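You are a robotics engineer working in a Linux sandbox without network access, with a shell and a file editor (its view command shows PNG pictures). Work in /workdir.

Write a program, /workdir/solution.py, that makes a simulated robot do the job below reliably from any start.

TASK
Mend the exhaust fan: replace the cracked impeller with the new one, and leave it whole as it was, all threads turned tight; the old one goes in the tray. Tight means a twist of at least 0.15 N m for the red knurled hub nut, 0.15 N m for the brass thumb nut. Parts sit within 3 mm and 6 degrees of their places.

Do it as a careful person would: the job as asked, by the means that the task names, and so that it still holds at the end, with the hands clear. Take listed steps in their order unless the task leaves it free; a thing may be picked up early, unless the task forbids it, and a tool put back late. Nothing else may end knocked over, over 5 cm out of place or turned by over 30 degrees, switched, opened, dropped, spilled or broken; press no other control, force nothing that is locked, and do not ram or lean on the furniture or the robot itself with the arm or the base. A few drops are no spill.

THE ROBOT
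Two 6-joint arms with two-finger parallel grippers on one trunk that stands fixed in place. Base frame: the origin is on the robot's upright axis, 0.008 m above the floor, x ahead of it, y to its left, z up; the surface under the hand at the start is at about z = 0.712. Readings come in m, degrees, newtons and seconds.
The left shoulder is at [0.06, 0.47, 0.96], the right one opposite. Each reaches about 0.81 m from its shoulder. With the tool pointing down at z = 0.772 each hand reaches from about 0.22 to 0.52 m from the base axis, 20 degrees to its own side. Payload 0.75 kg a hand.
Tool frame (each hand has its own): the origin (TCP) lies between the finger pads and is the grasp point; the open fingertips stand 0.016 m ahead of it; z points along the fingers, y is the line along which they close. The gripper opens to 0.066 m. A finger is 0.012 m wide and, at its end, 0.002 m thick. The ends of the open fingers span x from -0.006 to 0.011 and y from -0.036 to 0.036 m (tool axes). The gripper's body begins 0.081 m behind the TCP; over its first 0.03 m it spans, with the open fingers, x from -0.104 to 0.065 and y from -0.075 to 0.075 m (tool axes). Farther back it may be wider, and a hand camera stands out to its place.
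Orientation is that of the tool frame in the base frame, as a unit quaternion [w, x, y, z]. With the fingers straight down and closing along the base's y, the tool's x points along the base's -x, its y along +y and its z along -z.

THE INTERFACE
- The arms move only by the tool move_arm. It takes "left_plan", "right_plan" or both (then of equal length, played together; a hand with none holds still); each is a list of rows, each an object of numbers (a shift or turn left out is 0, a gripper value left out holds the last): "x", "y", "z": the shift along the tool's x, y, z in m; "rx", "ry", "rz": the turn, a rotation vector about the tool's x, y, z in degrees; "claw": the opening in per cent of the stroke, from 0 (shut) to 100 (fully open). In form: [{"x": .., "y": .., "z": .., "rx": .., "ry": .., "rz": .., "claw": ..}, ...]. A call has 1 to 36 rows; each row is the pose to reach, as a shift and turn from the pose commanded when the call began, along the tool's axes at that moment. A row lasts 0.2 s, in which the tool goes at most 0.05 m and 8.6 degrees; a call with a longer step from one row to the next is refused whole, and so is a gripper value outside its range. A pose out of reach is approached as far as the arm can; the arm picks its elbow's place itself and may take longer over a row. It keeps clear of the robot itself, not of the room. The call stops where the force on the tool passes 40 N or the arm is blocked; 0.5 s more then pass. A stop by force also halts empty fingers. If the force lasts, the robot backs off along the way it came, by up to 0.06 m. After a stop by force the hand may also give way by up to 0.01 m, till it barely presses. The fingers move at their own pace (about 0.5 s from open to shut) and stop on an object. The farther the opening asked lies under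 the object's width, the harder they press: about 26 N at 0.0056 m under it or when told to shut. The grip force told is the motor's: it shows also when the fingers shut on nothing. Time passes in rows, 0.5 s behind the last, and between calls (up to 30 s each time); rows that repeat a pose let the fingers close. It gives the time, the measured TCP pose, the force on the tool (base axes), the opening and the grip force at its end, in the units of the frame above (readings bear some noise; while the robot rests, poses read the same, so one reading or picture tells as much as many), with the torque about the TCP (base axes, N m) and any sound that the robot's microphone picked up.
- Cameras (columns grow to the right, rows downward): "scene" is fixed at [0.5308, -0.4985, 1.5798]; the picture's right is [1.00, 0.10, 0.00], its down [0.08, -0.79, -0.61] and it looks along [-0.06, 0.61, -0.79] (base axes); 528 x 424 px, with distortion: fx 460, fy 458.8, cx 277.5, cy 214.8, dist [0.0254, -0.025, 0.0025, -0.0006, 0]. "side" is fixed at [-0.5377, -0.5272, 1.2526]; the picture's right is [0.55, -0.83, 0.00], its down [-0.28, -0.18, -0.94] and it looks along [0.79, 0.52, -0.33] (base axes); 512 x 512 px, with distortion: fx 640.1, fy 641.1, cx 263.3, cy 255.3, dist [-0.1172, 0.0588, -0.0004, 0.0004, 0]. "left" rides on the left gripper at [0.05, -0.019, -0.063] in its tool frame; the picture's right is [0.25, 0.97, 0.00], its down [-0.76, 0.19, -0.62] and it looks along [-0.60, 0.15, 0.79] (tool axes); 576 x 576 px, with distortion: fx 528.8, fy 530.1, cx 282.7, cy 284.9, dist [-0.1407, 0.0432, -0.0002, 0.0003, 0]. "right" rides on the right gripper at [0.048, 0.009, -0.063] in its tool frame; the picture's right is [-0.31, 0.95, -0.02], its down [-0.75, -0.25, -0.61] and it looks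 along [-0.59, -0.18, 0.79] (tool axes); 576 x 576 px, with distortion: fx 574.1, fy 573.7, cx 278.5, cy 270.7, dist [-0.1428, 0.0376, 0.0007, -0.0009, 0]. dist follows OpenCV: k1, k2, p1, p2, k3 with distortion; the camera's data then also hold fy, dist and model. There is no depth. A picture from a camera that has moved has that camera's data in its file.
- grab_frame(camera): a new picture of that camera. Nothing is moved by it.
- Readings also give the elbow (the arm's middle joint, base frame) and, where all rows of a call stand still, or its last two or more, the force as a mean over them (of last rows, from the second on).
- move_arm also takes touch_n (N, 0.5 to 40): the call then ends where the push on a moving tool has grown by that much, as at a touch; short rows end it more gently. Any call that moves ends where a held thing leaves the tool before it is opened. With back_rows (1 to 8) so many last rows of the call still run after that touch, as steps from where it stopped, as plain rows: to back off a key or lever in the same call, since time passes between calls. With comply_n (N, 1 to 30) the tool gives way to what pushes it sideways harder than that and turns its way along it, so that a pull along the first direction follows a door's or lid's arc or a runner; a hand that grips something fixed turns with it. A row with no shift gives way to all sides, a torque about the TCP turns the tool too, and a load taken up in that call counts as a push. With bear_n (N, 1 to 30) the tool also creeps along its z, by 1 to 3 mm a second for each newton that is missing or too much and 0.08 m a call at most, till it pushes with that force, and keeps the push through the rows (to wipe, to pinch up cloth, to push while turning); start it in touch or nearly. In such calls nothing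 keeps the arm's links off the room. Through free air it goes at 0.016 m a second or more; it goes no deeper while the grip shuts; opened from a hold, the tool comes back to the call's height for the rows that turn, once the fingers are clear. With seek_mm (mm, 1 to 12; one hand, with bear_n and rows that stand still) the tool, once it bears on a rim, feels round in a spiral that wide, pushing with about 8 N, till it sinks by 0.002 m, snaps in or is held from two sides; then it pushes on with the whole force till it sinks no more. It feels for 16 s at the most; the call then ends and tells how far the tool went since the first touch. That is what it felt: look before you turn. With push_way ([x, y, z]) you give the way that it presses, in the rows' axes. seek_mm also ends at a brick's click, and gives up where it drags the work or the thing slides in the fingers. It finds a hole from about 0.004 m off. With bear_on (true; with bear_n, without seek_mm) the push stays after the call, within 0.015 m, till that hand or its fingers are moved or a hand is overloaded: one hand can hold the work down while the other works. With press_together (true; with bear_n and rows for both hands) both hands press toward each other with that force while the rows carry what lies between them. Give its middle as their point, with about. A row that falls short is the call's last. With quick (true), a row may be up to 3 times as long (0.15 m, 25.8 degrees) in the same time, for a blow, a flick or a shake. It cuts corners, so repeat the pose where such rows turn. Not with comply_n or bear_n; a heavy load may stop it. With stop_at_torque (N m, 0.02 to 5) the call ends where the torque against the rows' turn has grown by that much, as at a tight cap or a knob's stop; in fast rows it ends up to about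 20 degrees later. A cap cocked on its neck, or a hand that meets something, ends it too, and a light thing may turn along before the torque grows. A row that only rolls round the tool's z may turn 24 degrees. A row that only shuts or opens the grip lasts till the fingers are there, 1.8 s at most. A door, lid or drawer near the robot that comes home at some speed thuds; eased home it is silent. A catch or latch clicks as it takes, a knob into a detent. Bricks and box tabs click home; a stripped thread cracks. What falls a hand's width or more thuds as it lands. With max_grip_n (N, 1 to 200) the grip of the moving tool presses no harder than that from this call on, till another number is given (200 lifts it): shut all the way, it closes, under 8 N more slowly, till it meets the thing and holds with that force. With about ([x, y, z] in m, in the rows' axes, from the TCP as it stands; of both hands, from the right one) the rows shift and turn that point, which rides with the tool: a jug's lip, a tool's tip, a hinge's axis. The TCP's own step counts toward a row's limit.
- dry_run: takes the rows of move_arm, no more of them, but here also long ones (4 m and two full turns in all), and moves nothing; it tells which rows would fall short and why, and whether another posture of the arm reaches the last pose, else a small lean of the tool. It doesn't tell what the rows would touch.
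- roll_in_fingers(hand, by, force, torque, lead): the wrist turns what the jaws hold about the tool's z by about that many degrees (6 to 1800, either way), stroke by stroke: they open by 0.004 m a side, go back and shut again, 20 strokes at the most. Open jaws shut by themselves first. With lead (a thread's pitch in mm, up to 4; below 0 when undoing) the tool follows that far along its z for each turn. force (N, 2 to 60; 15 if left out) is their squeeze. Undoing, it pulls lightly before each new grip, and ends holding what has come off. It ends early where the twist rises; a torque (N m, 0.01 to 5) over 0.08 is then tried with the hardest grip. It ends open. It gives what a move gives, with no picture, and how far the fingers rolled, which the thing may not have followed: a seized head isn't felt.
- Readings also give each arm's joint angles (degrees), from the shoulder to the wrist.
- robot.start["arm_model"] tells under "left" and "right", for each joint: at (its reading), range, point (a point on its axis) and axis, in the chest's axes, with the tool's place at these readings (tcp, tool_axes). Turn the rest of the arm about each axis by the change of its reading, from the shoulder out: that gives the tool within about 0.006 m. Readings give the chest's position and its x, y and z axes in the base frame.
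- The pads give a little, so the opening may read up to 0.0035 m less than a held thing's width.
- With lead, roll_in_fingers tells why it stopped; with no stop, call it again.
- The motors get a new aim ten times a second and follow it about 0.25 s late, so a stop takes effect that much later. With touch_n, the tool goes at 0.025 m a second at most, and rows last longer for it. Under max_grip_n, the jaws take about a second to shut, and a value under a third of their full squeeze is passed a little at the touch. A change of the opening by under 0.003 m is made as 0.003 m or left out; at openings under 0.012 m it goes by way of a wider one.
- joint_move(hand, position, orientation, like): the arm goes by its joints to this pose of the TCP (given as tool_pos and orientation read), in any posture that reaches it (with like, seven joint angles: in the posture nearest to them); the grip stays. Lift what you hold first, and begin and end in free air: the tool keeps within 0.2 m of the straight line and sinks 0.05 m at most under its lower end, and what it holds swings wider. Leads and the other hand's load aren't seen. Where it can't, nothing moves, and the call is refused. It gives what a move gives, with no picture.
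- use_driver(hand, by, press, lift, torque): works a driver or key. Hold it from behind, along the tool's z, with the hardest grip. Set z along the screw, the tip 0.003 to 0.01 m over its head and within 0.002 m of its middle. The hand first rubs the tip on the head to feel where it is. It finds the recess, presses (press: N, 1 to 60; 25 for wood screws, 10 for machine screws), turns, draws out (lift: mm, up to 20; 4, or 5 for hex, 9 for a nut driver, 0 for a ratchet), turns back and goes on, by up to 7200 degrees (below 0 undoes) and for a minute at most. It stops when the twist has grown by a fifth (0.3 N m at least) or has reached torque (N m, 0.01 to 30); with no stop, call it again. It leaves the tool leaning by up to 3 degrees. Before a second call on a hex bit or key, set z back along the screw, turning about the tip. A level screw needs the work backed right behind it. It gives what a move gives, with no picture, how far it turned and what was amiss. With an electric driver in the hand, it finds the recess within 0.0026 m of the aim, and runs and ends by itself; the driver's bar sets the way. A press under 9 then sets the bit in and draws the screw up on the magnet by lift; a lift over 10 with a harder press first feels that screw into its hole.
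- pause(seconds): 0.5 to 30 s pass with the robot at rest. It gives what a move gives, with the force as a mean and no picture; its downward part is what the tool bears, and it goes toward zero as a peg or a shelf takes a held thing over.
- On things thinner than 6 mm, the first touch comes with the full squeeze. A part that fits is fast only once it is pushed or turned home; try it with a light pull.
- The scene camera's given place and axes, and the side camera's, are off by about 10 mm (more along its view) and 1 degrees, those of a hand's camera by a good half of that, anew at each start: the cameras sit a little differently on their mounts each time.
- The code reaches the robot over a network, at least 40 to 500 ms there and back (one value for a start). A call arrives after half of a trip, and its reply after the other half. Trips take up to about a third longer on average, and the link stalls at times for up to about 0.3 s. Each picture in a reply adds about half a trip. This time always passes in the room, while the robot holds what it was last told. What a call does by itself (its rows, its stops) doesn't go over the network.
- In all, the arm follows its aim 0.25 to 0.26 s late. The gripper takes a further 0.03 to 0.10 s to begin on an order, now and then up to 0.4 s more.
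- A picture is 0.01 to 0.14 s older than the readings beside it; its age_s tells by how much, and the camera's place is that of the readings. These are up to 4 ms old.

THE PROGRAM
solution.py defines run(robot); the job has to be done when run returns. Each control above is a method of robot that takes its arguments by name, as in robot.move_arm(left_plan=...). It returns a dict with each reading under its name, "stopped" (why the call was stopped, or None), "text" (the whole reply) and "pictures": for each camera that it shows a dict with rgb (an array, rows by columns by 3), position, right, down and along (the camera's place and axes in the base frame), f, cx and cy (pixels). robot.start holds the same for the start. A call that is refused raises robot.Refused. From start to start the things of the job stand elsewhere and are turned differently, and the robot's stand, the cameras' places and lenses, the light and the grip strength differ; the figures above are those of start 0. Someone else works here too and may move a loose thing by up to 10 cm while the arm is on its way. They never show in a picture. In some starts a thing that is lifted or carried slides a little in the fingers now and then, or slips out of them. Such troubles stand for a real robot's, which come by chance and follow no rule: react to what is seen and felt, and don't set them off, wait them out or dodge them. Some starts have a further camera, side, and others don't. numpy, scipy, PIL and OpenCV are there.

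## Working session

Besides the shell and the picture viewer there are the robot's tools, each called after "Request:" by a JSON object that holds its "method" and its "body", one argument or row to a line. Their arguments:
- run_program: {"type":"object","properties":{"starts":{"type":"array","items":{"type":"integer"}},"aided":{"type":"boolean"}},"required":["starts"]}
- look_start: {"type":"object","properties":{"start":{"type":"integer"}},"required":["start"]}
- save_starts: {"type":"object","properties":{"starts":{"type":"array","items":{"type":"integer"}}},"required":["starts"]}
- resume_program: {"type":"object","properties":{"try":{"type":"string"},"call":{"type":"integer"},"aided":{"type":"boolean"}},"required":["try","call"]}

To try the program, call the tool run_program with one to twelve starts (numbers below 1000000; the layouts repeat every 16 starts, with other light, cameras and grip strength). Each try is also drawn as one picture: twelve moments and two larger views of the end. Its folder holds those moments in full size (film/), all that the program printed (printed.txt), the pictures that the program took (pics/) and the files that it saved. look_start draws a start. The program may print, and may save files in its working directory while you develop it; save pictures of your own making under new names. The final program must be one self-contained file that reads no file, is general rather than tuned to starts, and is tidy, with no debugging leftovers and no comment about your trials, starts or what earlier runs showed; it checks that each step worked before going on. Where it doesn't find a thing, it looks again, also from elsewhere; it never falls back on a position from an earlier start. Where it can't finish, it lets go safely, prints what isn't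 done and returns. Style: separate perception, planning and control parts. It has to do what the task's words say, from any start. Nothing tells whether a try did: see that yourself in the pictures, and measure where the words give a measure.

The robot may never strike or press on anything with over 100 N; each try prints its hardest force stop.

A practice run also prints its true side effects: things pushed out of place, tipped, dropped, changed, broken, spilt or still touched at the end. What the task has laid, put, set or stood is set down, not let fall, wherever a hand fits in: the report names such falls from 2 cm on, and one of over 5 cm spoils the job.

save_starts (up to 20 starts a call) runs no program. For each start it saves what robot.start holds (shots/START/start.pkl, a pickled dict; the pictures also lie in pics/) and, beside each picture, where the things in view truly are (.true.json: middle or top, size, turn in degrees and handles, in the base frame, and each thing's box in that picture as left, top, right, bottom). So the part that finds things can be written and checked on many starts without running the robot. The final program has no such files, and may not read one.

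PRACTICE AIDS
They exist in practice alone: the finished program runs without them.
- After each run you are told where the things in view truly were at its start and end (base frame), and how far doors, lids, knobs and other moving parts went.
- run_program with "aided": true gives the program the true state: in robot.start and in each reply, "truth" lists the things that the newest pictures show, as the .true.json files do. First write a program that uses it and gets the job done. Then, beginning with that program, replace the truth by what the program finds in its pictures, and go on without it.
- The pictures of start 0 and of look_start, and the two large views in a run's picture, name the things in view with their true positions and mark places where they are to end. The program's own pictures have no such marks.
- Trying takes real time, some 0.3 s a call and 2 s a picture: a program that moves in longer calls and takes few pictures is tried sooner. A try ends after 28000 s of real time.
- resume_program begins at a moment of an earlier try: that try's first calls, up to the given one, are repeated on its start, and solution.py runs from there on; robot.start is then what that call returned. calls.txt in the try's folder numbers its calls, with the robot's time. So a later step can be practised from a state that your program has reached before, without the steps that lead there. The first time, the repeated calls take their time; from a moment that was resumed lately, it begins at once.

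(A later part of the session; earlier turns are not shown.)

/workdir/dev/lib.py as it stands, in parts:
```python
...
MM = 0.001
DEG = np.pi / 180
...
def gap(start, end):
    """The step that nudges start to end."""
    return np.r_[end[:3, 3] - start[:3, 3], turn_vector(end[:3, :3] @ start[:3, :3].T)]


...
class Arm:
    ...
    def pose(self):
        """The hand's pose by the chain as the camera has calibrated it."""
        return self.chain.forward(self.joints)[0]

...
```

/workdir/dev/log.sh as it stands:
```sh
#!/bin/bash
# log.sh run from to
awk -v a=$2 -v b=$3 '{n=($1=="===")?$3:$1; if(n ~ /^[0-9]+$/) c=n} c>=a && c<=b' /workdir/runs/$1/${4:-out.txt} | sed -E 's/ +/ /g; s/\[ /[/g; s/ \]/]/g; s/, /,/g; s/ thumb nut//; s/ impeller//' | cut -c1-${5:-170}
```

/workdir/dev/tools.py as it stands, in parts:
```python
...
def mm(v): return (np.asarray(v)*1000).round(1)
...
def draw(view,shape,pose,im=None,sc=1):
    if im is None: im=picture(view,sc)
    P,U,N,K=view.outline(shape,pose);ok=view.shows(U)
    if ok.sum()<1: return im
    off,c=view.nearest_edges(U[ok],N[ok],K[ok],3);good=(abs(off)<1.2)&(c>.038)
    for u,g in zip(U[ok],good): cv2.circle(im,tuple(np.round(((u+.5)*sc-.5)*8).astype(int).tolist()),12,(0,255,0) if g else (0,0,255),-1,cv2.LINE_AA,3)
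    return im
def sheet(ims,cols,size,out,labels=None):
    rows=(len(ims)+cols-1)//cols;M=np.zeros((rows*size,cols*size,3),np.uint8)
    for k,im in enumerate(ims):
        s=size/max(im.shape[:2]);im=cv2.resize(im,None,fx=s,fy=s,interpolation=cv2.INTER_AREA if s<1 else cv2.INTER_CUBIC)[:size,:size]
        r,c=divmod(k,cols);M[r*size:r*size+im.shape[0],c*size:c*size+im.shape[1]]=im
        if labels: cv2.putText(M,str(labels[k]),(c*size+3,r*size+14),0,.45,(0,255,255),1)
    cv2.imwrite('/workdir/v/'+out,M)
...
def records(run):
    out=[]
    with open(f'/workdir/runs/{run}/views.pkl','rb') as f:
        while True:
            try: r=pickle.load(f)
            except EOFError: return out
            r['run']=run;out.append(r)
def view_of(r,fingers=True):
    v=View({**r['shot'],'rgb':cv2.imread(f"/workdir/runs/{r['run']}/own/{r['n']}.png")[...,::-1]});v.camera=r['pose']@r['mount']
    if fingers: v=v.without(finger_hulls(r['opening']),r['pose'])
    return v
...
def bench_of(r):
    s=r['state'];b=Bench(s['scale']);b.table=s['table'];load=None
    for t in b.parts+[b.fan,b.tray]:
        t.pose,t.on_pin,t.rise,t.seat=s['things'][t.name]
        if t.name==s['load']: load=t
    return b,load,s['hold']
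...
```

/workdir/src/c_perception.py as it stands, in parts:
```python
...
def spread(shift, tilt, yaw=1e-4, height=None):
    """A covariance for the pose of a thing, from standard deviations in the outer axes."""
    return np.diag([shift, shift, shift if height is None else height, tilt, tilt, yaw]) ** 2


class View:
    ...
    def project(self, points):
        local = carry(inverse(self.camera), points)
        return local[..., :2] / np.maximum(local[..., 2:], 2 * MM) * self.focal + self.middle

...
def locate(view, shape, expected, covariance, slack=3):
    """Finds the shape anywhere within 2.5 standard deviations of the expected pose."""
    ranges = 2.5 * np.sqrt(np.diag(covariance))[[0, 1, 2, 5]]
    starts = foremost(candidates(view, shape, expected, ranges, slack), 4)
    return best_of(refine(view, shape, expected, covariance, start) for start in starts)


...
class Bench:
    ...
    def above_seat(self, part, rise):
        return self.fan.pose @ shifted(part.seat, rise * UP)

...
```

```bash
cd /workdir && cat src/e_control.py; cat dev/hook.py dev/inject.py dev/st.sh dev/l.sh dev/c.sh; cat dev/t42.py dev/t40.py
```

```text
# ======================================================================================
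# Control
# ======================================================================================

STROKE = 66 * MM
FAST, SLOW, CREEP = 30 * MM, 8 * MM, 2.5 * MM


class Setback(Exception):
    """A step did not work out; it may be tried again."""


class Arm:
    """One arm with its hand and camera. It makes up for the sag and friction of the joints."""

    ROWS = 36
    JOINTS = [0, 1, 3, 4, 5, 6]

    def __init__(self, robot, side):
        self.robot, self.side, self.reply = robot, side, robot.start
        angles, points, axes = (np.array(robot.start["arm_model"][side][name])[self.JOINTS]
                                for name in ("at", "point", "axis"))
        self.senses = np.r_[np.ones(5), -np.sign(axes[5] @ self.reading[:3, 2])]
        self.nominal = Kinematics(self.senses * angles * DEG,
                                  points + robot.start["chest position"],
                                  self.senses[:, None] * unit(axes), self.reading)
        self.chain = self.nominal
        self.joints = self.chain.home
        self.aim = self.reading
        self.sag, self.drag = np.zeros(6), np.zeros(6)
        self.load, self.hold = None, None
        self.mount = inverse(self.reading) @ View(robot.start["pictures"][side]).camera

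    # ---- readings

    def read(self, name):
        return np.array(self.reply[f"{self.side}_{name}"])

    @property
    def reading(self):
        quaternion = np.roll(self.read("orientation"), -1)
        return pose_of(self.read("tool_pos"), Rotation.from_quat(quaternion).as_matrix())

    @property
    def pose(self):
        """The hand's pose by the chain as the camera has calibrated it."""
        return self.chain.forward(self.joints)[0]

    @property
    def opening(self):
        return float(self.read("gripper_width"))

    @property
    def twist(self):
        """The torque against a clockwise roll, the joint's own friction included."""
        return -self.read("wrist_torque") @ self.reading[:3, 2]

    @property
    def holding(self):
        return abs(self.opening - self.load.width + 1.5 * MM) < 5 * MM

    @property
    def runs_true(self):
        """Whether the load's axis is about the one that the hand rolls round."""
        return abs(self.hold[0, 3]) < 3.5 * MM and -self.hold[2, 2] > np.cos(6 * DEG)

    def hand_for(self, pose):
        """Where the hand has to be for its load to have this pose."""
        return pose @ inverse(self.hold)

    def photograph(self):
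        view = View(self.robot.grab_frame(camera=self.side)["pictures"][self.side])
        view.camera = self.pose @ self.mount
        return view

    def placed(self, view, joints, opening):
        """A view as taken at these joint angles, without the fingers."""
        pose = self.chain.forward(joints)[0]
        view.camera = pose @ self.mount
        return view.without(finger_hulls(opening), pose)

    def look(self):
        return self.placed(self.photograph(), self.joints, self.opening)

    # ---- moves

    def call(self, control, **arguments):
        try:
            self.reply = control(**arguments)
        except self.robot.Refused as refusal:
            self.aim = self.aim_for(self.joints)
            raise Setback(f"a move was refused: {refusal}") from None
        angles = self.senses * self.read("joint angles")[self.JOINTS] * DEG
        self.joints = self.nominal.solve(self.reading, angles)

    def send(self, rows, **options):
        self.call(self.robot.move_arm, **{f"{self.side}_plan": rows}, **options)
        if self.reply["stopped"]:
            self.aim = self.reading
            raise Setback(self.reply["stopped"])

    def row(self, aim):
        step = inverse(self.aim) @ aim
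        numbers = np.r_[step[:3, 3], turn_vector(step) / DEG]
        return dict(zip(("x", "y", "z", "rx", "ry", "rz"), numbers.tolist()))

    def play(self, aims, claw=None):
        """Commands a series of poses, one for each row."""
        while aims:
            rows = [self.row(aim) for aim in takewhile(
                lambda aim: np.linalg.norm(gap(self.aim, aim)[3:]) < 120 * DEG, aims[:self.ROWS])]
            if claw is not None:
                rows[0]["claw"] = claw
            self.aim, aims = aims[len(rows) - 1], aims[len(rows):]
            self.send(rows)
            if "out of reach" in self.reply["text"]:
                self.anchor()
                raise Setback("the hand does not get there")

    def reaches(self, goal):
        """Asks the robot whether the hand gets to a pose, with a little room toward the trunk."""
        path = self.chain.straight_path(self.joints, shifted(goal, (-4 * MM, 0, 0)), FAST)
        rows = [self.row(self.aim_for(joints)) for joints in path[::-5][::-1]]
        try:
            return "in reach" in self.robot.dry_run(**{f"{self.side}_plan": rows})["text"]
        except self.robot.Refused:
            return False

    def aim_for(self, joints, directions=0.0):
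        """The pose to command so that joints which move in these directions get there."""
        middle, half = self.chain.slack(joints)
        return self.nominal.forward(joints + middle + self.sag + directions * (half + self.drag))[0]

    def anchor(self):
        """In free air: commands an absolute pose, so that the aim is known exactly."""
        self.aim = self.aim_for(self.joints)
        quaternion = np.roll(Rotation.from_matrix(self.aim[:3, :3]).as_quat(), 1)
        self.call(self.robot.joint_move, hand=self.side, position=self.aim[:3, 3].tolist(),
                  orientation=quaternion.tolist())

    def move(self, *goals, stride=FAST, opening=None, free=True):
        """Goes along straight lines. Moves through free air teach how much the joints sag."""
        path = [self.joints]
        for goal in goals:
            path += self.chain.straight_path(path[-1], goal, stride)
        self.follow(path, opening, free)

    def trim(self, step):
        """Shifts and turns the hand a little by the wrist alone, which is finer than the arm."""
        level = [0, 1, 5]
        change = np.linalg.solve(self.chain.forward(self.joints)[1][level, 3:], step[level])
        self.follow([self.joints, self.joints + np.r_[0, 0, 0, change]])

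    def follow(self, path, opening=None, free=True):
        path.insert(-1, 0.3 * path[-2] + 0.7 * path[-1])
        directions, aims = np.zeros(6), []
        for before, after in zip(path, path[1:]):
            directions = np.clip(directions + (after - before) / (0.12 * DEG), -1, 1)
            if not aims:
                aims.append(self.aim_for(before, directions))
            aims.append(self.aim_for(after, directions))
        aims = self.subdivided(aims) + [aims[-1]] * 2 + [self.aim_for(path[-1])]
        self.play(aims, None if opening is None else 100 * opening / STROKE)
        if free:
            self.learn(path[-1], directions)

    def learn(self, wanted, directions):
        shortfall = np.clip(wanted - self.joints, -1.5 * DEG, 1.5 * DEG)
        self.sag += 0.3 * shortfall
        self.drag += 0.12 * shortfall * directions

    def travel(self, goal, level, opening=None):
        """Goes up, across at no less than the given height, and down."""
        up, across = (self.chain.within_reach(shifted(pose, max(level - pose[2, 3], 0) * UP))
                      for pose in (self.pose, goal))
        self.move(up, up, across, across, self.chain.within_reach(goal), opening=opening)

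    def subdivided(self, aims):
        """The poses, with more in between where a row would be too long."""
        result = []
        for before, after in zip([self.aim] + aims, aims):
            step = gap(before, after)
            length, angle = np.linalg.norm(step.reshape(2, 3), axis=1)
            count = int(max(length / 0.047, angle / (8 * DEG))) + 1
            result += [nudged(before, step * (k + 1) / count) for k in range(count)]
        return result

    def settle(self, goal, tolerance=0.8 * MM):
        """Corrects until the readings show the goal; heights count half."""
        for _ in range(4):
            miss = gap(self.pose, goal)
            if abs(miss[2]) > 1.6 * tolerance or np.linalg.norm(miss[:2]) > 2.5 * MM:
                self.move(goal, stride=SLOW)
            elif np.linalg.norm(miss[:2]) > tolerance:
                self.trim(miss)

    def press(self, depth):
        """Aims that far below the hand with the shoulder alone; a depth of 0 eases off."""
        path = [self.chain.swung(self.joints, drop)
                for drop in np.linspace(0, depth, 2 + int(abs(depth) / CREEP))]
        directions = np.sign(path[-1] - self.joints)
        self.play(self.subdivided([self.aim_for(joints, directions) for joints in path]))

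    def touch_down(self, goal, depth, span):
        """Comes down on a pose by the shoulder alone, whose lag then cannot push the hand aside.

        Points as far as `span` beside the hand have to land well too.
        """
        chain = self.chain
        above = chain.forward(chain.swung(chain.solve(goal, self.joints), -4.5 * MM))[0]
        self.move(above, stride=SLOW)
        self.settle(above, 1.8 * MM)
        for tolerance in np.linspace(0.35, 0.85, 7) * MM:
            miss = gap(chain.forward(chain.swung(self.joints, (self.pose - goal)[2, 3]))[0], goal)
            if np.linalg.norm(miss[:2]) + span * abs(miss[5]) < tolerance:
                break
            self.trim(miss)
        self.press((self.pose - goal)[2, 3] + depth)

    def grip(self, force):
        self.send([{"claw": 0}], max_grip_n=force)

    def open(self, opening):
        self.send([{"claw": 100 * min(opening / STROKE, 1)}])

    def roll(self, angle, pitch=0.0):
        """Rolls clockwise about the fingers' axis, following a thread of that pitch."""
        count, advance = int(abs(angle) / (23.5 * DEG)) + 1, pitch * angle / (2 * np.pi)
        self.aim = self.aim @ upright(advance * UP, angle)
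        self.send([{"rz": share * angle / DEG, "z": share * advance}
                   for share in np.arange(1, count + 1) / count])

    def roll_to(self, angle, pitch=0.0):
        """Rolls to an angle that is counted clockwise from the middle of the joint's range."""
        self.roll(angle + self.joints[5], pitch)


import sys,traceback
from tools import *
import lib
KEY={'near thumb nut':'thumb','far thumb nut':'thumb','guard':'guard','hub nut':'hub','collar':'collar','cracked impeller':'cracked','new impeller':'new imp','fan':'green ex','tray':'tray'}
def install(spy,J):
    def P(*a): print(spy.n,*a)
    def wrap_(cls,name,before=None,after=None):
        f=getattr(cls,name)
        def g(*a,**k):
            c=before(*a,**k) if before else None;r=f(*a,**k)
            if after: after(c,r,*a,**k)
            return r
        setattr(cls,name,g)
    def state(j):
        b=j.bench
        return b and dict(scale=b.scale,table=b.table,things={t.name:(t.pose,t.on_pin,getattr(t,'rise',0),getattr(t,'seat',0)) for t in b.parts+[b.fan,b.tray]},load=j.arm.load and j.arm.load.name,hold=j.arm.hold)
    wrap_(Arm,'photograph',None,lambda c,r,a:keep(spy,a,'',state=state(J[0])))
    last=[None]
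    wrap_(lib,'locate',None,lambda c,r,v,sh,e,*a,**k:last.__setitem__(0,(r,e)))
    def fitinfo():
        r,e=last[0];return '%s %.2f/%d'%(g6(gap(e,r.pose)),r.share,r.count)
    def logged(name,f):
        old=getattr(Job,name)
        def g(j,*a,**k):
            try: return old(j,*a,**k)
            finally:
                try:
                    t=f(j,*a,**k)
                    if t: P(t)
                except Exception as e: P('log error',repr(e))
        setattr(Job,name,g)
    def tell(t,pose=None):
        pose=t.pose if pose is None else pose
        for x in spy.truth: x.setdefault('centre',x.get('top'))
        if pose is None or not spy.true(KEY[t.name]): return ''
        x=min(spy.true(KEY[t.name]),key=lambda x:np.linalg.norm(x['centre']-pose[:3,3]));return 'T%s y%d t%d'%([round(v*1000) for v in x['centre'][:2]+x['foot_top_z'][:1]],x['yaw'],x['tilt'])
    logged('see',lambda j,t,d,*a,**k:'   see %s %s %s'%(t.name,fitinfo(),tell(t))+(' rise %.2f'%((t.pose-j.bench.above_seat(t,0))[2,3]*1000) if t.on_pin else ''))
    logged('look_past_load',lambda j:j.arm.load and '   held %s w%.1f F%s %s'%(fitinfo(),j.arm.opening*1000,j.arm.read('force'),tell(j.arm.load)))
    wrap_(Job,'offset_from_seat',None,lambda c,r,j,*d:P('   offset',mm(r),'travel',mm(j.arm.load.travel)))
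    logged('find_fingers',lambda j,p:'mount %s %s'%(mm(j.arm.mount[:3,3]),fitinfo()))
    wrap_(lib,'calibrate',None,lambda c,r,ch,m,s,*a,**k:P('cal',len(s),'%.2f/%d'%s[-1].fit[2:],'size %.3f'%(r.size*.96),mm(r.landmark[:3,3]),((ch.home-r.chain.home)/DEG).round(1),'misfit %.1f'%r.misfit.std(),[round(t['size'][0]/.17,3) for t in spy.true('green ex') if 'size' in t]))
    wrap_(Bench,'scan',None,lambda c,r,b,v,t,*a:r and P('   scan',t.name,*['%s t%d %.2f/%d'%((f.pose[:3,3]*1000).round().astype(int),tilt_of(f.pose)/DEG,*f[2:]) for f in r[:1]],tell(t,r[0].pose)))
    wrap_(Arm,'settle',lambda *a,**k:spy.n,lambda c,r,a,g,*x,**k:spy.n>c and P('   settle',spy.n-c,g6(gap(g,a.pose))))
    wrap_(Arm,'move',None,lambda c,r,a,*g,**k:(k.get('free')==False or np.linalg.norm(gap(g[-1],a.pose)[:3])>.006) and P('   moved',g6(gap(g[-1],a.pose)),'F',a.read('force')))
    j0=[0]
    wrap_(Arm,'move',lambda a,*g,**k:j0.__setitem__(0,a.joints))
    wrap_(Arm,'learn',lambda a,w,d:pickle.dump(dict(n=spy.n,side=a.side,before=j0[0],wanted=w,after=a.joints,d=d,sag=a.sag.copy(),drag=a.drag.copy(),slack=a.chain.slack(w),pose=a.pose,load=a.load and a.load.name),open('moves.pkl','ab')))
    wrap_(Arm,'press',None,lambda c,r,a,d:d and P('   press',a.read('force')))
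    wrap_(Arm,'roll',None,lambda c,r,a,an,*g,**k:abs(an)<11*DEG and print('%.2f'%a.twist,end=' '))
    for n in('approach','take','runs_down','tightens','thread_on','set_down','sits_home','find','pick_up','let_go','lower','unscrew','withdraw','pull_off'):
        wrap_(Job,n,(lambda n:lambda j,*a,**k:P(n,j.arm.side[0],*[getattr(x,'name',None) or (round(x/DEG) if np.ndim(x)==0 and n!='spin' else mm(x[:3,3]) if np.ndim(x)==2 else x) for x in a]))(n))
    wrap_(Job,'choose_grip',None,lambda c,r,j,p,a,l,pl:P('   grip',p.name,a.side[0],r and (np.array(r)/DEG).round()))
    wrap_(Job,'finds_on_pin',None,lambda c,r,j,p:r and P('   on pin',p.name,fitinfo(),mm(p.rise)))
    wrap_(Arm,'reaches',None,lambda c,r,a,g:r or P('   no reach',mm(g[:3,3]),round(yaw_of(g)/DEG)))
    wrap_(Job,'draws_in',lambda j,n:j.arm.pose[2,3],lambda c,r,j,n:P('   drew',mm(c-j.arm.pose[2,3]),r))
    vs=[]
    wrap_(Floor,'__init__',lambda f,views,h:vs.__setitem__(slice(None),views))
    wrap_(lib,'plan_parking',None,lambda c,r,f,ch,b,w:cv2.imwrite('floor.png',floor_picture(f,vs[::-1],b,r,w)))
def go(robot,until=None,extra=None):
    sys.stdout=open('out.txt','w',buffering=1)
    try:
        first=0;spy=Spy(robot)
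        if robot.start.get('clock',1)>0:
            f=sorted(glob.glob('/workdir/runs/*/state_*_%.1f.pkl'%robot.start['clock']))[-1];print('resumed',f)
            job,first,spy.n=pickle.load(open(f,'rb'));job.left.robot=job.right.robot=spy
            fresh=Bench(job.bench.scale)
            for a,b in zip(job.bench.parts+[job.bench.fan,job.bench.tray],fresh.parts+[fresh.fan,fresh.tray]):
                for k,v in vars(b).items():
                    if k not in('pose','on_pin','rise','seat','engaged','thread') or not hasattr(a,k): setattr(a,k,v)
            for k,v in vars(fresh).items(): vars(job.bench).setdefault(k,v)
        else: job=Job(spy)
        install(spy,[job])
        if os.path.exists('/tmp/patch.py'): exec(open('/tmp/patch.py').read())
        if extra and extra(job,spy): return
        for k,(name,step) in enumerate(job.steps()):
            if k<first: continue
            if k>first:
                c=spy.pause(seconds=.5)['clock'];pickle.dump((job,k,spy.n),open('state_%d_%.1f.pkl'%(spy.n,c),'wb'))
            print('=== STEP',spy.n,name,'(%.0fs)'%(time.time()-spy.t0))
            if until and until in name: return
            if not job.attempt(step): print('FAILED',name);break
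        else: print('FINISHED')
        job.finish()
    except Exception: traceback.print_exc(file=sys.stdout)
# test only: lets a lifted part fall now and then
def inject(job,spy,chance=.4):
    import random,lib,numpy as np
    rnd=random.Random(str(spy.start['left_tool_pos']));st=dict(z=None,done=set());take,play=lib.Job.take,lib.Arm.play
    def tk(j,p,*a):
        take(j,p,*a);key=(p.name,p.on_pin);st['z']=None
        if key not in st['done'] and rnd.random()<chance: st['z']=j.arm.aim[2,3]+rnd.uniform(.02,.05)
        st['done'].add(key)
    def pl(a,aims,claw=None):
        k=next((k for k,m in enumerate(aims) if a.load and st['z'] and m[2,3]>st['z']),None)
        if k is None: return play(a,aims,claw)
        st['z']=None;play(a,aims[:k+1],claw);p=a.load;P=a.pose@a.hold
        a.open(a.opening+.008);a.grip(20)
        raise lib.Setback('INJECTED %s at %d over table, %d over seat, %d beside'%(p.name,(P[2,3]-job.bench.table)*1000,*np.array(job.bench.offset(p,P))[::-1]*1000))
    lib.Job.take=tk;lib.Arm.play=pl
inject(job,spy)
#!/bin/bash
# status of all starts of a run: the setbacks with their steps
for d in $(ls -d /workdir/runs/$1_start* | sort -t t -k3 -n); do echo -n "## ${d##*_}: "; awk '/^===/{s=$3" "$4" "$5" "$6" "$7" "$8;sub(/ *\(.*/,"",s)} /^[0-9]+ /{n=$1} /Setback|FAIL|FINI|rror|Not done|mended/{l=substr($0,1,95);sub(/Setback: /,"",l); if(l==p){printf "+"}else{if(s!=q)printf "\n  [%s]",s; printf " @%s %s",n,l};p=l;q=s}END{print ""}' $d/out.txt; done
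#!/bin/bash
/workdir/dev/log.sh $1 $2 $3 | grep -vE " settle${4:+|$4}" | sed -E 's/\[[-0-9. ]*\] ([01]\.[0-9]*\/)/\1/; s/(moved \[[^]]*\]) \[[^]]*\]/\1/' | cut -c1-160
#!/bin/bash
/workdir/dev/log.sh $1 $2 $3 calls.log 300 | grep -v picture | sed -E "s/np.float64//g; s/move_ . t[0-9/]* //; s/'//g; s/[()]//g"
"""scan in one picture: run:n:partindex"""
from tools import *
ims=[]
for a in sys.argv[1:]:
    run,n,k=a.split(':');r=[r for r in records(run) if r['n']==int(n)][0];b,_,_=bench_of(r);t=(b.parts+[b.fan,b.tray])[int(k)];v=view_of(r);t0=time.time()
    fs=b.scan(v,t);x=true_of(r,t);print(n,'true',x and (x['centre'],x['yaw'],x['tilt'],x['foot_top_z']),round(time.time()-t0))
    im=picture(v)
    for f in fs[:4]: print('  ',mm(f.pose[:3,3]),round(tilt_of(f.pose)/DEG),'%.2f/%d'%f[2:]);draw(v,b.shape_of(t),f.pose,im)
    ims.append(im)
sheet(ims,min(len(ims),2),608,'a.png')
from tools import *
def load(f):
    job,first,n=pickle.load(open(f,'rb'));fresh=Bench(job.bench.scale)
    for a,b in zip(job.bench.parts+[job.bench.fan,job.bench.tray],fresh.parts+[fresh.fan,fresh.tray]):
        for k in('pose','on_pin','rise','seat','thread'):
            if hasattr(a,k): setattr(b,k,getattr(a,k))
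    fresh.table=job.bench.table;job.bench=fresh;job.arms=job.left,job.right;job.missing=[]
    vars(job.floor).pop('low',None)
    return job
if __name__=='__main__':
  for run in runs('026'):
    fs=sorted(glob.glob(f'/workdir/runs/{run}/state_*'),key=lambda f:int(f.split('_')[-2]))
    j=load(fs[2]);b=j.bench;t0=time.time();s=run
    for p in b.fasteners+[b.old]:
        pl=plan_parking(j.floor,j.left.chain,b,b.fan.pose)
        place=pl[p] if pl else j.place_for(p,j.left)
        hold=inverse(grasp(p,p.pose,j.heading_for(j.left,p,p.pose)))@p.pose;p.on_pin=False
        o=cheapest(landings(j.left.chain,j.room(p),p,hold,place));p.pose=o[0][1]
        s+=' %s%s:%.2f/t%d'%(p.name[0],'' if pl else '!',o[0][0],tilt_of(p.pose)/DEG)
    s+=' |'
    for p in [b.new]+b.fasteners[::-1]:
        a=j.left;o=cheapest(grips(a.chain,j.room(p),p,j.heading_for(a,p,p.pose),(2 if p.pitch else 20)*DEG,None))
        s+=' %s:'%p.name[0]+('%.2f/%d/%d'%(o[0][0],wrap(o[0][1]-a.chain.bearing(p.pose[:3,3]))/DEG,o[0][2]/DEG) if o else '-')
        if not o:
            for a in j.arms:
                pl=j.place_for(p,a,j.left);o=cheapest(grips(a.chain,j.room(p),p,j.heading_for(a,p,p.pose),np.inf,pl));s+=' (%s %s %s)'%(a.side,'tray' if b.in_tray(pl) else mm(pl[:2,3]),o and '%.2f/%d'%(o[0][0],o[0][2]/DEG))
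        p.on_pin=True
    print(s,gets_to(j.left.chain,b.old,b.tray.pose,21*DEG),round(time.time()-t0),flush=True)
```

```bash
cd /workdir && cat dev/tools.py; dev/st.sh 033; dev/l.sh 033_start48 335 365
```

```text
import sys,pickle,json,glob,time,os
sys.path.insert(0,'/workdir/dev')
from lib import *
np.set_printoptions(suppress=True,precision=3,linewidth=190)
def mm(v): return (np.asarray(v)*1000).round(1)
def g6(g): return '%s %s'%(mm(g[:3]),(g[3:]/DEG).round(1))
def picture(view,sc=1):
    im=((view.rgb[...,::-1].clip(0,255)/255.)**.7*255).astype(np.uint8)
    return cv2.resize(im,None,fx=sc,fy=sc,interpolation=cv2.INTER_CUBIC)
def draw(view,shape,pose,im=None,sc=1):
    if im is None: im=picture(view,sc)
    P,U,N,K=view.outline(shape,pose);ok=view.shows(U)
    if ok.sum()<1: return im
    off,c=view.nearest_edges(U[ok],N[ok],K[ok],3);good=(abs(off)<1.2)&(c>.038)
    for u,g in zip(U[ok],good): cv2.circle(im,tuple(np.round(((u+.5)*sc-.5)*8).astype(int).tolist()),12,(0,255,0) if g else (0,0,255),-1,cv2.LINE_AA,3)
    return im
def sheet(ims,cols,size,out,labels=None):
    rows=(len(ims)+cols-1)//cols;M=np.zeros((rows*size,cols*size,3),np.uint8)
    for k,im in enumerate(ims):
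        s=size/max(im.shape[:2]);im=cv2.resize(im,None,fx=s,fy=s,interpolation=cv2.INTER_AREA if s<1 else cv2.INTER_CUBIC)[:size,:size]
        r,c=divmod(k,cols);M[r*size:r*size+im.shape[0],c*size:c*size+im.shape[1]]=im
        if labels: cv2.putText(M,str(labels[k]),(c*size+3,r*size+14),0,.45,(0,255,255),1)
    cv2.imwrite('/workdir/v/'+out,M)
class Fake:
    def __init__(s,start): s.start=start
class Spy:
    """wraps the robot: numbers calls, logs them, keeps each picture's data"""
    def __init__(s,robot,n=0):
        s.robot=robot;s.start=robot.start;s.Refused=robot.Refused;s.n=n;s.last=robot.start;s.truth=robot.start.get('truth',[]);s.log=open('calls.log','w',buffering=1);s.t0=time.time()
    def __getstate__(s): return {}
    def __setstate__(s,d): pass
    def __getattr__(s,name):
        if name.startswith('_') or name=='robot': raise AttributeError(name)
        def call(**kw):
            r=getattr(s.robot,name)(**kw);s.n+=1
            if name=='grab_frame':
                s.truth=r.get('truth',[]);s.shot={k:v for k,v in r['pictures'][kw['camera']].items() if k!='rgb'};os.makedirs('own',exist_ok=True);cv2.imwrite('own/%d.png'%s.n,r['pictures'][kw['camera']]['rgb'][...,::-1],[cv2.IMWRITE_PNG_COMPRESSION,1])
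                print(s.n,'picture',kw['camera'],file=s.log)
            elif 'clock' in r:
                s.last=r;h=kw.get('hand') or ('left' if 'left_plan' in kw else 'right');rows=kw.get(h+'_plan',[{}])
                ex=[l for l in r['text'].split('\n') if not l.startswith(('clock','left_','right_','chest','left joints','right joints'))]
                print(s.n,name[:5],h[0],'t%.0f/%.0f'%(r['clock'],time.time()-s.t0),len(rows),{k:round(v*(1000 if k in 'xyz' else 1),1) for k,v in {**rows[0],**rows[-1]}.items() if abs(v)>(.001 if k in 'xyz' else 1) or k=='claw'},
                      {k:v for k,v in kw.items() if k not in(h+'_plan','hand','position','orientation')} or '',mm(r[h+'_tool_pos']),'j7',r[h+'_joint angles'][6],'F',r.get(h+'_mean force',r[h+'_force']),'Tz',r[h+'_wrist_torque'][2],'w',mm(r[h+'_gripper_width']),r[h+'_grasp_force'],ex or '',file=s.log)
            return r
        return call
    def true(s,name): return [t for t in s.truth if name in t['name']]
    def tell(s,*names):
        return '; '.join('%s %s y%d t%d'%(t['name'].split()[0]+'.'+t['name'].split()[-1],[round(x*1000) for x in t['centre'][:2]+t['foot_top_z']],t['yaw'],t['tilt']) for n in names for t in s.true(n))
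def keep(spy,arm,tag,**more):
    with open('views.pkl','ab') as f:
        pickle.dump(dict(n=spy.n,tag=tag,shot=spy.shot,side=arm.side,reading=arm.reading,pose=arm.pose,mount=arm.mount.copy(),joints=arm.joints,opening=arm.opening,truth=spy.truth,**more),f)
def records(run):
    out=[]
    with open(f'/workdir/runs/{run}/views.pkl','rb') as f:
        while True:
            try: r=pickle.load(f)
            except EOFError: return out
            r['run']=run;out.append(r)
def view_of(r,fingers=True):
    v=View({**r['shot'],'rgb':cv2.imread(f"/workdir/runs/{r['run']}/own/{r['n']}.png")[...,::-1]});v.camera=r['pose']@r['mount']
    if fingers: v=v.without(finger_hulls(r['opening']),r['pose'])
    return v
def bundle(mk,P,free,items,rngs=(10,8,6,5,4,3,3,3),tilt=.05,side=.05):
    """items: [view,pose,scale]; mk(P)->Shape in mm"""
    P=dict(P);n=len(free)
    def alledges(sh,eye): return Edges(*sh.contours(eye),None)
    for rng in rngs:
        Js=[];O=[];W=[]
        base=mk(P);var={k:mk({**P,k:P[k]+.01}) for k in free}
        for i,(v,T,sc) in enumerate(items):
            eye=carry(inverse(T),v.camera[:3,3]);sh=base.placed(scale=sc);e=alledges(sh,eye);X=carry(T,e.points);U=v.project(X)
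            al=unit(v.project(carry(T,e.points+1e-4*e.tangents))-U);N=np.c_[-al[:,1],al[:,0]];ok=~hidden(e.points,eye,sh.solids)&v.shows(U)
            X,U,N=X[ok],U[ok],N[ok];off,st=v.nearest_edges(U,N,e.kinds[ok],rng)
            G=np.stack([((v.project(X+1e-5*a)-U)*N).sum(1)/1e-5 for a in np.eye(3)],1)
            J=np.zeros((len(U),n+6*len(items)));J[:,n+6*i:n+6*i+6]=np.c_[G*MM,np.cross(X-T[:3,3],G)*DEG]
            for j,k in enumerate(free):
                e2=alledges(var[k].placed(scale=sc),eye);J[:,j]=((carry(T,e2.points[ok])-X)*G).sum(1)/.01
            Js.append(J);O.append(off);W.append(np.clip((st-.02)/.06,0,1))
        J=np.vstack(Js);off=np.concatenate(O);w0=np.concatenate(W);x=np.zeros(J.shape[1]);D=np.diag([.05]*n+[side,side,.05,tilt,tilt,.05]*len(items))
        for c in(rng,rng*.6,rng*.35,rng*.3):
            w=w0/(1+((off-J@x)/c)**2)**2;H=(J.T*w)@J+D;x=np.linalg.solve(H,(J.T*w)@off)
        for j,k in enumerate(free):P[k]+=x[j]
        for i,it in enumerate(items): it[1]=nudged(it[1],x[n+6*i:n+6*i+6]*np.r_[[MM]*3,[DEG]*3])
    sd=np.sqrt(np.diag(np.linalg.inv(H)))
    print('med',np.median(abs(off-J@x)).round(2),' '.join(f'{k}={P[k]:.2f}({sd[j]:.2f})' for j,k in enumerate(free)))
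    return P
def rectify(view,T,scale,half,px):
    g=np.linspace(-half,half,px);x,y=np.meshgrid(g,-g);U=view.project(carry(T,np.stack([x,y,0*x],-1)*scale))
    im=cv2.remap(picture(view),np.float32(U),None,cv2.INTER_CUBIC)
    for k in range(-int(half//10),int(half//10)+1):
        for j in range(-int(half//10),int(half//10)+1): cv2.circle(im,(int(px/2+k*10*px/2/half),int(px/2+j*10*px/2/half)),2 if k==j==0 else 1,(255,0,0),-1)
    return im

def fitfan(r,sh,sd=4*MM):
    v=view_of(r);A=lever(r['fan'][:3,3]-r['pose'][:3,3]);f=locate(v,sh.placed(scale=r['scale']),r['fan'],A@spread(sd,1.5*DEG,1.5*DEG)@A.T,4);return [v,f.pose,r['scale']]
def truepose(r,name):
    t=min([t for t in r['truth'] if name in t['name']],key=lambda t:np.linalg.norm(t['centre']-r['pose'][:3,3]))
    return upright([*t['centre'][:2],t['centre'][2]-t['size'][2]/2],t['yaw']*DEG)
def fitpart(r,name,sh,yaw=1e-4,tilt=.5*DEG):
    v=view_of(r);f=locate(v,sh.placed(scale=r['scale']),truepose(r,name),spread(3*MM,tilt,yaw),4);return [v,f.pose,r['scale']]
def truths(run):
    T={}
    for r in records(run):
        for t in r['truth']: t.setdefault('centre',t.get('top'));T.setdefault(t['name'],t)
    return T
def foot(t,add=0): return upright([*t['centre'][:2],t['foot_top_z'][0]],(t['yaw']+add)*DEG)
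def runs(pat): return [r.split('/')[-1] for r in sorted(glob.glob('/workdir/runs/'+pat+'*'),key=lambda s:int(s.split('start')[-1]))]
def floor_picture(fl,vs,b,pl,w):
    P=cv2.resize(fl.points,None,fx=2,fy=2);im=np.zeros(P.shape,np.uint8)
    for v in vs[::-1]:
        U=np.float32(v.project(P));m=v.shows(U);im[m]=cv2.remap(picture(v),U,None,1)[m]
    def con(m,col): cv2.drawContours(im,cv2.findContours(cv2.resize(np.uint8(m),None,fx=2,fy=2),cv2.RETR_LIST,1)[0],-1,col,1)
    con(fl.table,(0,255,0));con(fl.roomy(),(0,255,255));con(fl.footprint(b.fan.shape,w,0),(255,255,0))
    for th in b.standing(): con(fl.footprint(th.shape,th.pose,0),(255,0,0))
    for p,T in (pl or {}).items(): con(cv2.morphologyEx(fl.footprint(p.shape,T,0),cv2.MORPH_CLOSE,np.ones((3,3))),(0,0,255))
    return im[::-1,::-1][:,20:480]
KEY={'near thumb nut':'thumb','far thumb nut':'thumb','guard':'guard','hub nut':'hub','collar':'collar','cracked impeller':'cracked','new impeller':'new imp','fan':'green ex','tray':'tray'}
def bench_of(r):
    s=r['state'];b=Bench(s['scale']);b.table=s['table'];load=None
    for t in b.parts+[b.fan,b.tray]:
        t.pose,t.on_pin,t.rise,t.seat=s['things'][t.name]
        if t.name==s['load']: load=t
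    return b,load,s['hold']
def true_of(r,t,near=None):
    c=[x for x in r['truth'] if KEY[t.name] in x['name']]
    return min(c,key=lambda x:np.linalg.norm(x['centre']-(t.pose if near is None else near)[:3,3])) if c else None
## start48: 
  [212 take off the guard] @221 INJECTED guard at 71 over table, 11 over seat, 0 beside.
  [328 take off the collar] @338 INJECTED collar at 88 over table, 27 over seat, 1 beside.
  [366 take off the cracked impeller] @377 INJECTED cracked impeller at 60 over table, 28 over seat, 1 beside.
  [484 fit the collar] @484 the collar cannot be taken as it lies.+++++ @499 FAILED fit the collar
## start49: 
  [121 take off the far thumb] @177 INJECTED far thumb nut at 123 over table, 59 over seat, 1 beside.
  [196 take off the guard] @207 INJECTED guard at 100 over table, 41 over seat, 0 beside.
  [338 take off the cracked impeller] @351 INJECTED cracked impeller at 71 over table, 40 over seat, 1 beside.
  [458 fit the collar] @468 INJECTED collar at 39 over table, -20 over seat, 131 beside.
  [883 slide the fan back] @882 FINISHED
## start50: 
  [282 take off the hub nut] @341 INJECTED hub nut at 91 over table, 25 over seat, 0 beside. @364 stopped in row 7 (left hand): the held thing left the tool; the commanded pose is now  @383 stopped in row 8 (left hand): the held thing left the tool; the commanded pose is now  @393 the fan is not where it was.
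  [444 take off the collar] @453 the fingers missed the collar.
  [481 take off the cracked impeller] @496 INJECTED cracked impeller at 65 over table, 36 over seat, 0 beside.
  [650 fit the hub nut] @661 INJECTED hub nut at 37 over table, -29 over seat, 177 beside.
  [804 fit the far thumb nut] @814 INJECTED far thumb nut at 38 over table, -20 over seat, 173 beside.
  [1079 slide the fan back] @1091 FINISHED
## start51: 
  [354 fit the new impeller] @363 INJECTED new impeller at 37 over table, 5 over seat, 220 beside.
  [406 lay the cracked impeller in] @416 INJECTED cracked impeller at 36 over table, 6 over seat, 319 beside.
  [620 fit the guard] @630 INJECTED guard at 31 over table, -25 over seat, 432 beside.
  [900 slide the fan back] @912 FINISHED
## start53: 
  [319 take off the collar] @328 INJECTED collar at 83 over table, 24 over seat, 0 beside.
  [365 fit the new impeller] @379 INJECTED new impeller at 32 over table, 2 over seat, 400 beside.
  [448 lay the cracked impeller in] @462 INJECTED cracked impeller at 35 over table, 5 over seat, 272 beside.
  [503 fit the collar] @506 the collar is not where it was. @513 the collar cannot be taken as it lies.++++ @525 FAILED fit the collar
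## start54: 
  [136 take off the far thumb] @200 INJECTED far thumb nut at 112 over table, 49 over seat, 1 beside.
  [325 take off the cracked impeller] @336 INJECTED cracked impeller at 47 over table, 16 over seat, 0 beside.
  [453 fit the hub nut] @464 INJECTED hub nut at 38 over table, -31 over seat, 140 beside.
  [605 fit the far thumb nut] @616 the fingers missed the far thumb nut. @631 stopped in row 7 (left hand): the force on the tool passed its limit at 42 N (the read @645 stopped in row 5 (left hand): the force on the tool passed its limit at 47 N (the read @656 stopped in row 6 (left hand): the force on the tool passed its limit at 45 N (the read @670 stopped in row 3 (left hand): the force on the tool passed its limit at 41 N (the read @681 stopped in row 7 (left hand): the force on the tool passed its limit at 40 N (the read @681 FAILED fit the far thumb nut
## start55: 
  [155 take off the far thumb] @189 stopped in row 7 (left hand): the held thing left the tool; the commanded pose is now  @232 the far thumb nut does not come loose.
  [274 take off the guard] @283 INJECTED guard at 80 over table, 24 over seat, 2 beside.
  [412 take off the cracked impeller] @423 INJECTED cracked impeller at 48 over table, 19 over seat, 2 beside.
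  [569 fit the hub nut] @580 INJECTED hub nut at 64 over table, -3 over seat, 134 beside.
  [723 fit the far thumb nut] @829 the far thumb nut does not go home. @927 stopped in row 7 (left hand): the held thing left the tool; the commanded pose is now  @942 stopped in row 6 (left hand): the held thing left the tool; the commanded pose is now 
  [1078 slide the fan back] @1077 FINISHED
## start57: 
  [434 fit the collar] @444 INJECTED collar at 38 over table, -20 over seat, 206 beside.
  [578 fit the guard] @588 INJECTED guard at 38 over table, -17 over seat, 351 beside.
  [626 fit the far thumb nut] @635 INJECTED far thumb nut at 39 over table, -21 over seat, 232 beside.
  [878 slide the fan back] @889 FINISHED
## start58: 
  [359 fit the new impeller] @369 INJECTED new impeller at 40 over table, 8 over seat, 226 beside.
  [461 fit the collar] @467 the collar is not where it was.
  [627 fit the guard] @638 INJECTED guard at 32 over table, -24 over seat, 352 beside.
  [794 fit the near thumb nut] @805 INJECTED near thumb nut at 37 over table, -25 over seat, 121 beside.
  [928 slide the fan back] @927 FINISHED
## start60: 
  [213 take off the guard] @223 INJECTED guard at 81 over table, 24 over seat, 1 beside.
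  [328 take off the collar] @338 INJECTED collar at 81 over table, 22 over seat, 0 beside.
  [423 lay the cracked impeller in] @450 the hand does not get there.+++++ @461 FAILED lay the cracked impeller in the tray
## start61: 
  [312 take off the collar] @321 INJECTED collar at 84 over table, 27 over seat, 0 beside.
  [427 fit the collar] @427 the collar cannot be taken as it lies.+++++ @442 FAILED fit the collar
## start63: 
  [142 take off the far thumb] @204 INJECTED far thumb nut at 77 over table, 13 over seat, 0 beside. @231 stopped in row 5 (left hand): the held thing left the tool; the commanded pose is now 
  [285 take off the guard] @292 INJECTED guard at 68 over table, 10 over seat, 0 beside.
  [392 take off the collar] @398 INJECTED collar at 68 over table, 8 over seat, 0 beside.
  [429 take off the cracked impeller] @440 INJECTED cracked impeller at 62 over table, 32 over seat, 0 beside.
  [472 fit the new impeller] @487 INJECTED new impeller at 34 over table, 3 over seat, 413 beside.
  [557 lay the cracked impeller in] @570 INJECTED cracked impeller at 34 over table, 4 over seat, 251 beside. @594 stopped in row 7 (left hand): the held thing left the tool; the commanded pose is now 
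  [654 fit the hub nut] @663 INJECTED hub nut at 36 over table, -31 over seat, 144 beside.
  [992 fit the near thumb nut] @1003 INJECTED near thumb nut at 38 over table, -24 over seat, 108 beside.
  [1117 slide the fan back] @1128 FINISHED
337 moved [0.8 -0.2 0.5] F [2.1 -0.6 -1.4]
338 held [0.4 -0.1 -0.4] 0.96/48 w19.8 F[2.1 -0.6 -1.4] T[483,226,788] y-115 t0
338 see fan [-0.6 0.2 0.5] 1.00/70 T[482,226,712] y-115 t0
338 offset [0.9 14.2] travel 19.4
Setback: INJECTED collar at 88 over table,27 over seat,1 beside.
341 withdraw l
341 let_go l
346 find l collar
348 see fan [-0.2 0.1 -0.] 0.90/289 T[482,226,712] y-115 t0
350 scan collar [357 293 720] t92 0.80/61 T[482,226,773] y-126 t0
359 scan collar [337 234 718] t99 0.72/55 T[482,226,773] y-126 t0
363 scan collar [768 93 719] t88 0.71/54 T[482,226,773] y-126 t0
364 moved [1.3 -0.1 7.3] F [-8.9 3.3 -0.5]
365 scan collar [789 78 720] t89 0.82/62 T[482,226,773] y-126 t0
```

```bash
cd /workdir/dev && cat > t49.py <<'E'
"""finds_on_pin offline: run:n:partindex"""
from tools import *
ims=[]
for a in sys.argv[1:]:
    run,n,k=a.split(':');R=records(run);i=[i for i,r in enumerate(R) if r['n']==int(n)][0];r=R[i];b,_,_=bench_of(R[i+1]);part=b.parts[int(k)];v=view_of(r)
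    cov=spread(1.2*MM,2*DEG,1e-4,part.travel/4)
    f=locate(v,part.shape,b.above_seat(part,part.travel/2),cov,4);print(mm(gap(b.above_seat(part,0),f.pose)[:3]),f[2:])
    g=locate(v,part.shape,b.above_seat(part,0),spread(1.2*MM,2*DEG,1e-4,1.5*MM),4);print(' seat',mm(gap(b.above_seat(part,0),g.pose)[:3]),g[2:])
    u=v.project(g.pose[:3,3]).astype(int)
    for ff in(f,g):
        im=draw(v,part.shape,ff.pose,sc=2);ims.append(im[max(2*u[1]-260,0):2*u[1]+140,2*u[0]-200:2*u[0]+200])
sheet(ims,4,320,'a.png')
E
grep -A2 "find l collar" ../runs/033_start{53,60,61,63}/out.txt | grep "see fan" | cut -c1-120
```

```text
../runs/033_start53/out.txt-338    see fan [-1.3  0.2  0. ] [-0.   0.3 -0. ] 0.92/305 T[473, 257, 711] y-91 t0
../runs/033_start60/out.txt-348    see fan [ 0.1  0.5 -0.1] [0.  0.1 0. ] 0.88/261 T[381, 257, 712] y-82 t0
../runs/033_start61/out.txt-331    see fan [-0.6  0.   0.6] [ 0.2  0.1 -0.1] 0.91/290 T[448, 304, 717] y-73 t0
../runs/033_start63/out.txt-409    see fan [-0.6  0.5  0. ] [0.1 0.3 0. ] 0.94/258 T[425, 149, 724] y-88 t0
```

```bash
cd /workdir/dev && python t49.py 033_start48:348:4 033_start53:338:4 033_start60:348:4 033_start61:331:4 033_start63:409:4; sed -n 100,242p ../src/b_shapes.py
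```

```text
[ 0.3 -0.1  8.4] (np.float64(0.5866666666666667), np.int64(44))
 seat [-0.   0.1 -0.4] (np.float64(0.84), np.int64(63))
[ 1.  -0.4  7.3] (np.float64(0.5263157894736842), np.int64(40))
 seat [-0.1  0.  -0.2] (np.float64(0.8289473684210527), np.int64(63))
[ 0.3 -0.2  7.8] (np.float64(0.56), np.int64(42))
 seat [-0.2 -0.1 -0.2] (np.float64(0.8666666666666667), np.int64(65))
[ 0.3 -0.3  8. ] (np.float64(0.5066666666666667), np.int64(38))
 seat [-0.3 -0.1 -0.2] (np.float64(0.88), np.int64(66))
[-0.3  0.3  0.5] (np.float64(0.8552631578947368), np.int64(65))
 seat [-0.1  0.2  0.1] (np.float64(0.868421052631579), np.int64(66))
def tube(start, end, radius, count):
    return line(start, end, count, bulge=radius) + line(start, end, count, bulge=-radius)


def wire(corners):
    """The bulk of a thin wire."""
    ball = 1.2 * np.r_[np.eye(3), -np.eye(3)]
    return Shape(hulls=[np.r_[start + ball, end + ball]
                        for start, end in zip(corners, corners[1:])])


def solid(radius, bottom, top, bore=0):
    circle = radius * around(np.arange(16) * np.pi / 8)
    return Shape(solids=[Cylinder(0, 0, radius, bore, bottom, top)],
                 hulls=[np.r_[circle + bottom * UP, circle + top * UP]])


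def block(low, high):
    return Shape(hulls=[np.array(list(product(*zip(low, high))), float)])


def column(radius, bottom, top, count):
    """An upright cylinder with its flanks and its top edge."""
    flank_count = int(np.clip(count * (top - bottom) / (6 * radius), 2, 10))
    return (solid(radius, bottom, top) + ring(radius, top, count)
            + tube(bottom * UP, top * UP, radius, flank_count))


FINGER_TIP = 16 * MM


def finger_corner(opening, side, back, camera_side, outer):
    """A corner of a finger's cross-section, `back` behind its tip, in the tool frame."""
    x = 7.6 * MM + 0.209 * back if camera_side else -2.3 * MM - 0.335 * back
    y = 1.9 * MM + 0.415 * back if outer else 0.087 * back
    return x, side * (opening / 2 + y), FINGER_TIP - back


def fingers_shape(opening):
    outline = (((0, True, False), (0, False, False), 10),
               ((0, False, False), (30 * MM, False, False), 16),
               ((20 * MM, True, True), (0, True, True), 16))
    return sum((line(*[finger_corner(opening, side, *end) for end in (start, stop)][::side],
                     count, DARK)
                for side in (-1, 1) for start, stop, count in outline), Shape())


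def finger_hulls(opening):
    return [np.array([finger_corner(opening, side, back, camera_side, outer)
                      for back in np.linspace(0, 70 * MM, 5)
                      for camera_side in (True, False) for outer in (True, False)])
            for side in (-1, 1)]


def hand_points():
    """Points on the gripper's body and its camera, in the tool frame."""
    body = grid((85, 75, 20), (21.25, 25, 20)) + (-20, 0, -101)
    camera = grid((15, 45, 0), (15, 15, 1)) + (55, 0, -50)
    wrist = grid((40, 40, 60), (20, 20, 30)) + (0, 0, -180)
    return np.r_[body, camera, wrist] * MM


POST_OFFSET, STUD_TOP, SHAFT_TOP, HUB_SEAT, TRAY_FLOOR = 100.7, 76.8, 81.8, 32, 4


def housing_shape():
    """The square plate with the duct; the two posts stand on the x axis."""
    corner = 85 * np.sqrt(2)
    plate = line((corner, 0, 3), (0, corner, 3), 40, GREEN).repeated(4)
    plate += block((-85, -85, 0), (85, 85, 3)).placed(yaw=45 * DEG)
    hole = ring(3, 3, 10).placed((0, 101, 0))
    post = (tube(6 * UP, 58 * UP, 7.9, 8) + solid(7.9, 0, 61)).placed((POST_OFFSET, 0, 0))
    return plate + (hole + post).repeated(2) + solid(66.25, 0, 61, bore=62.6)


def rim_shape():
    return ring(66.25, 61, 60) + ring(62.6, 61, 60)


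def hub_shape():
    return column(17.05, 14, 29.8, 36) + solid(17.05, 0, 14) + ring(4.3, 29.8, 12)


def impeller_shape():
    """A tall hub with five pitched blades low on it; the first one lies along x."""
    pitch = turn((24 * DEG, 0, 0))
    half = [(20, 7.75), (45, 16.55), (50.5, 16.5), (54.5, 11), (56.5, 3)]
    corners = [pitch @ (u, side * v, 0) + 10 * UP for side in (-1, 1) for u, v in half[::-side]]
    blade = Shape(hulls=[np.array(corners + [10 * UP])])
    for first, count in ((0, 7), (3, 3), (5, 3), (8, 7)):
        blade += line(corners[first], corners[first + 1], count, bulge=0.8)
    return blade.repeated(5) + hub_shape()


def motor_shape():
    return ring(25.85, 27, 30)


def shaft_shape():
    return tube(36 * UP, 71 * UP, 3.9, 10) + solid(3.9, 30, 80) + ring(3.05, SHAFT_TOP, 14)


def stud_shape():
    return tube(65 * UP, 74 * UP, 2.8, 3) + solid(2.8, 61, 75) + ring(2, STUD_TOP, 8)


def collar_shape():
    return column(10.5, 0, 10, 36) + ring(10.5, 0, 30) + ring(4.3, 10, 14) + ring(4.3, 0, 14)


def hub_nut_shape():
    dome = ring(6.5, 12.2, 60, bulge=6.5) + solid(11, 0, 16.5) + solid(7, 0, 19)
    knurl = solid(13, 0, 14) + tube(2 * UP, 11 * UP, 13.3, 4)
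    return knurl + ring(13, 0, 48) + ring(13, 14, 36) + dome + ring(4.2, 0, 14)


def thumb_nut_shape():
    neck = solid(7, 0, 6) + ring(7, 0, 20) + ring(3.23, 0, 12)
    return column(12.88, 6, 16.9, 40) + ring(3.23, 16.9, 12) + ring(13, 6, 30) + neck


def guard_shape():
    """A dome of wire rings with a knob on top and two eyed arms along x."""
    shape = (ring(14.5, 49.3, 40, bulge=1.5) + tube(38 * UP, 48 * UP, 16, 3) + ring(16, 36.6, 30)
             + solid(16.15, 36.6, 49.3))
    rings = [(26, 37.1), (37, 33), (47, 26), (57, 16), (63.8, 4.9)]
    circle = around(np.arange(25) * np.pi / 12)
    for radius, height in rings:
        flanks = ring(radius - 0.75, height, 18) + ring(radius + 0.65, height, 18)
        shape += flanks.placed(yaw=10 * DEG) + wire(radius * circle + (height - 0.7) * UP)
    spoke = wire([np.array([radius, 0, height - 1]) for radius, height in [(16, 39)] + rings])
    eye = ring(9.05, 3.8, 16) + ring(3.55, 3.8, 10) + solid(9, 0, 3.7)
    arm = line((68, 4.9, 3.8), (92, 4.9, 3.8), 7) + line((68, -4.9, 3.8), (92, -4.9, 3.8), 7)
    arm += block((62, -5, 0), (95, 5, 3.8)) + eye.placed((POST_OFFSET, 0, 0))
    return shape + spoke.repeated(6) + arm.repeated(2)


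def tray_shape():
    rim = line((66, 73.5, 20), (-66, 73.5, 20), 24) + line((73, 68, 20), (68, 73, 20), 1)
    wall = rim + line((60, 71, 2), (-60, 71, 2), 10) + block((-77, 71, 0), (77, 77, 20))
    return wall.repeated(4) + block((-80, -80, 0), (80, 80, TRAY_FLOOR))
```

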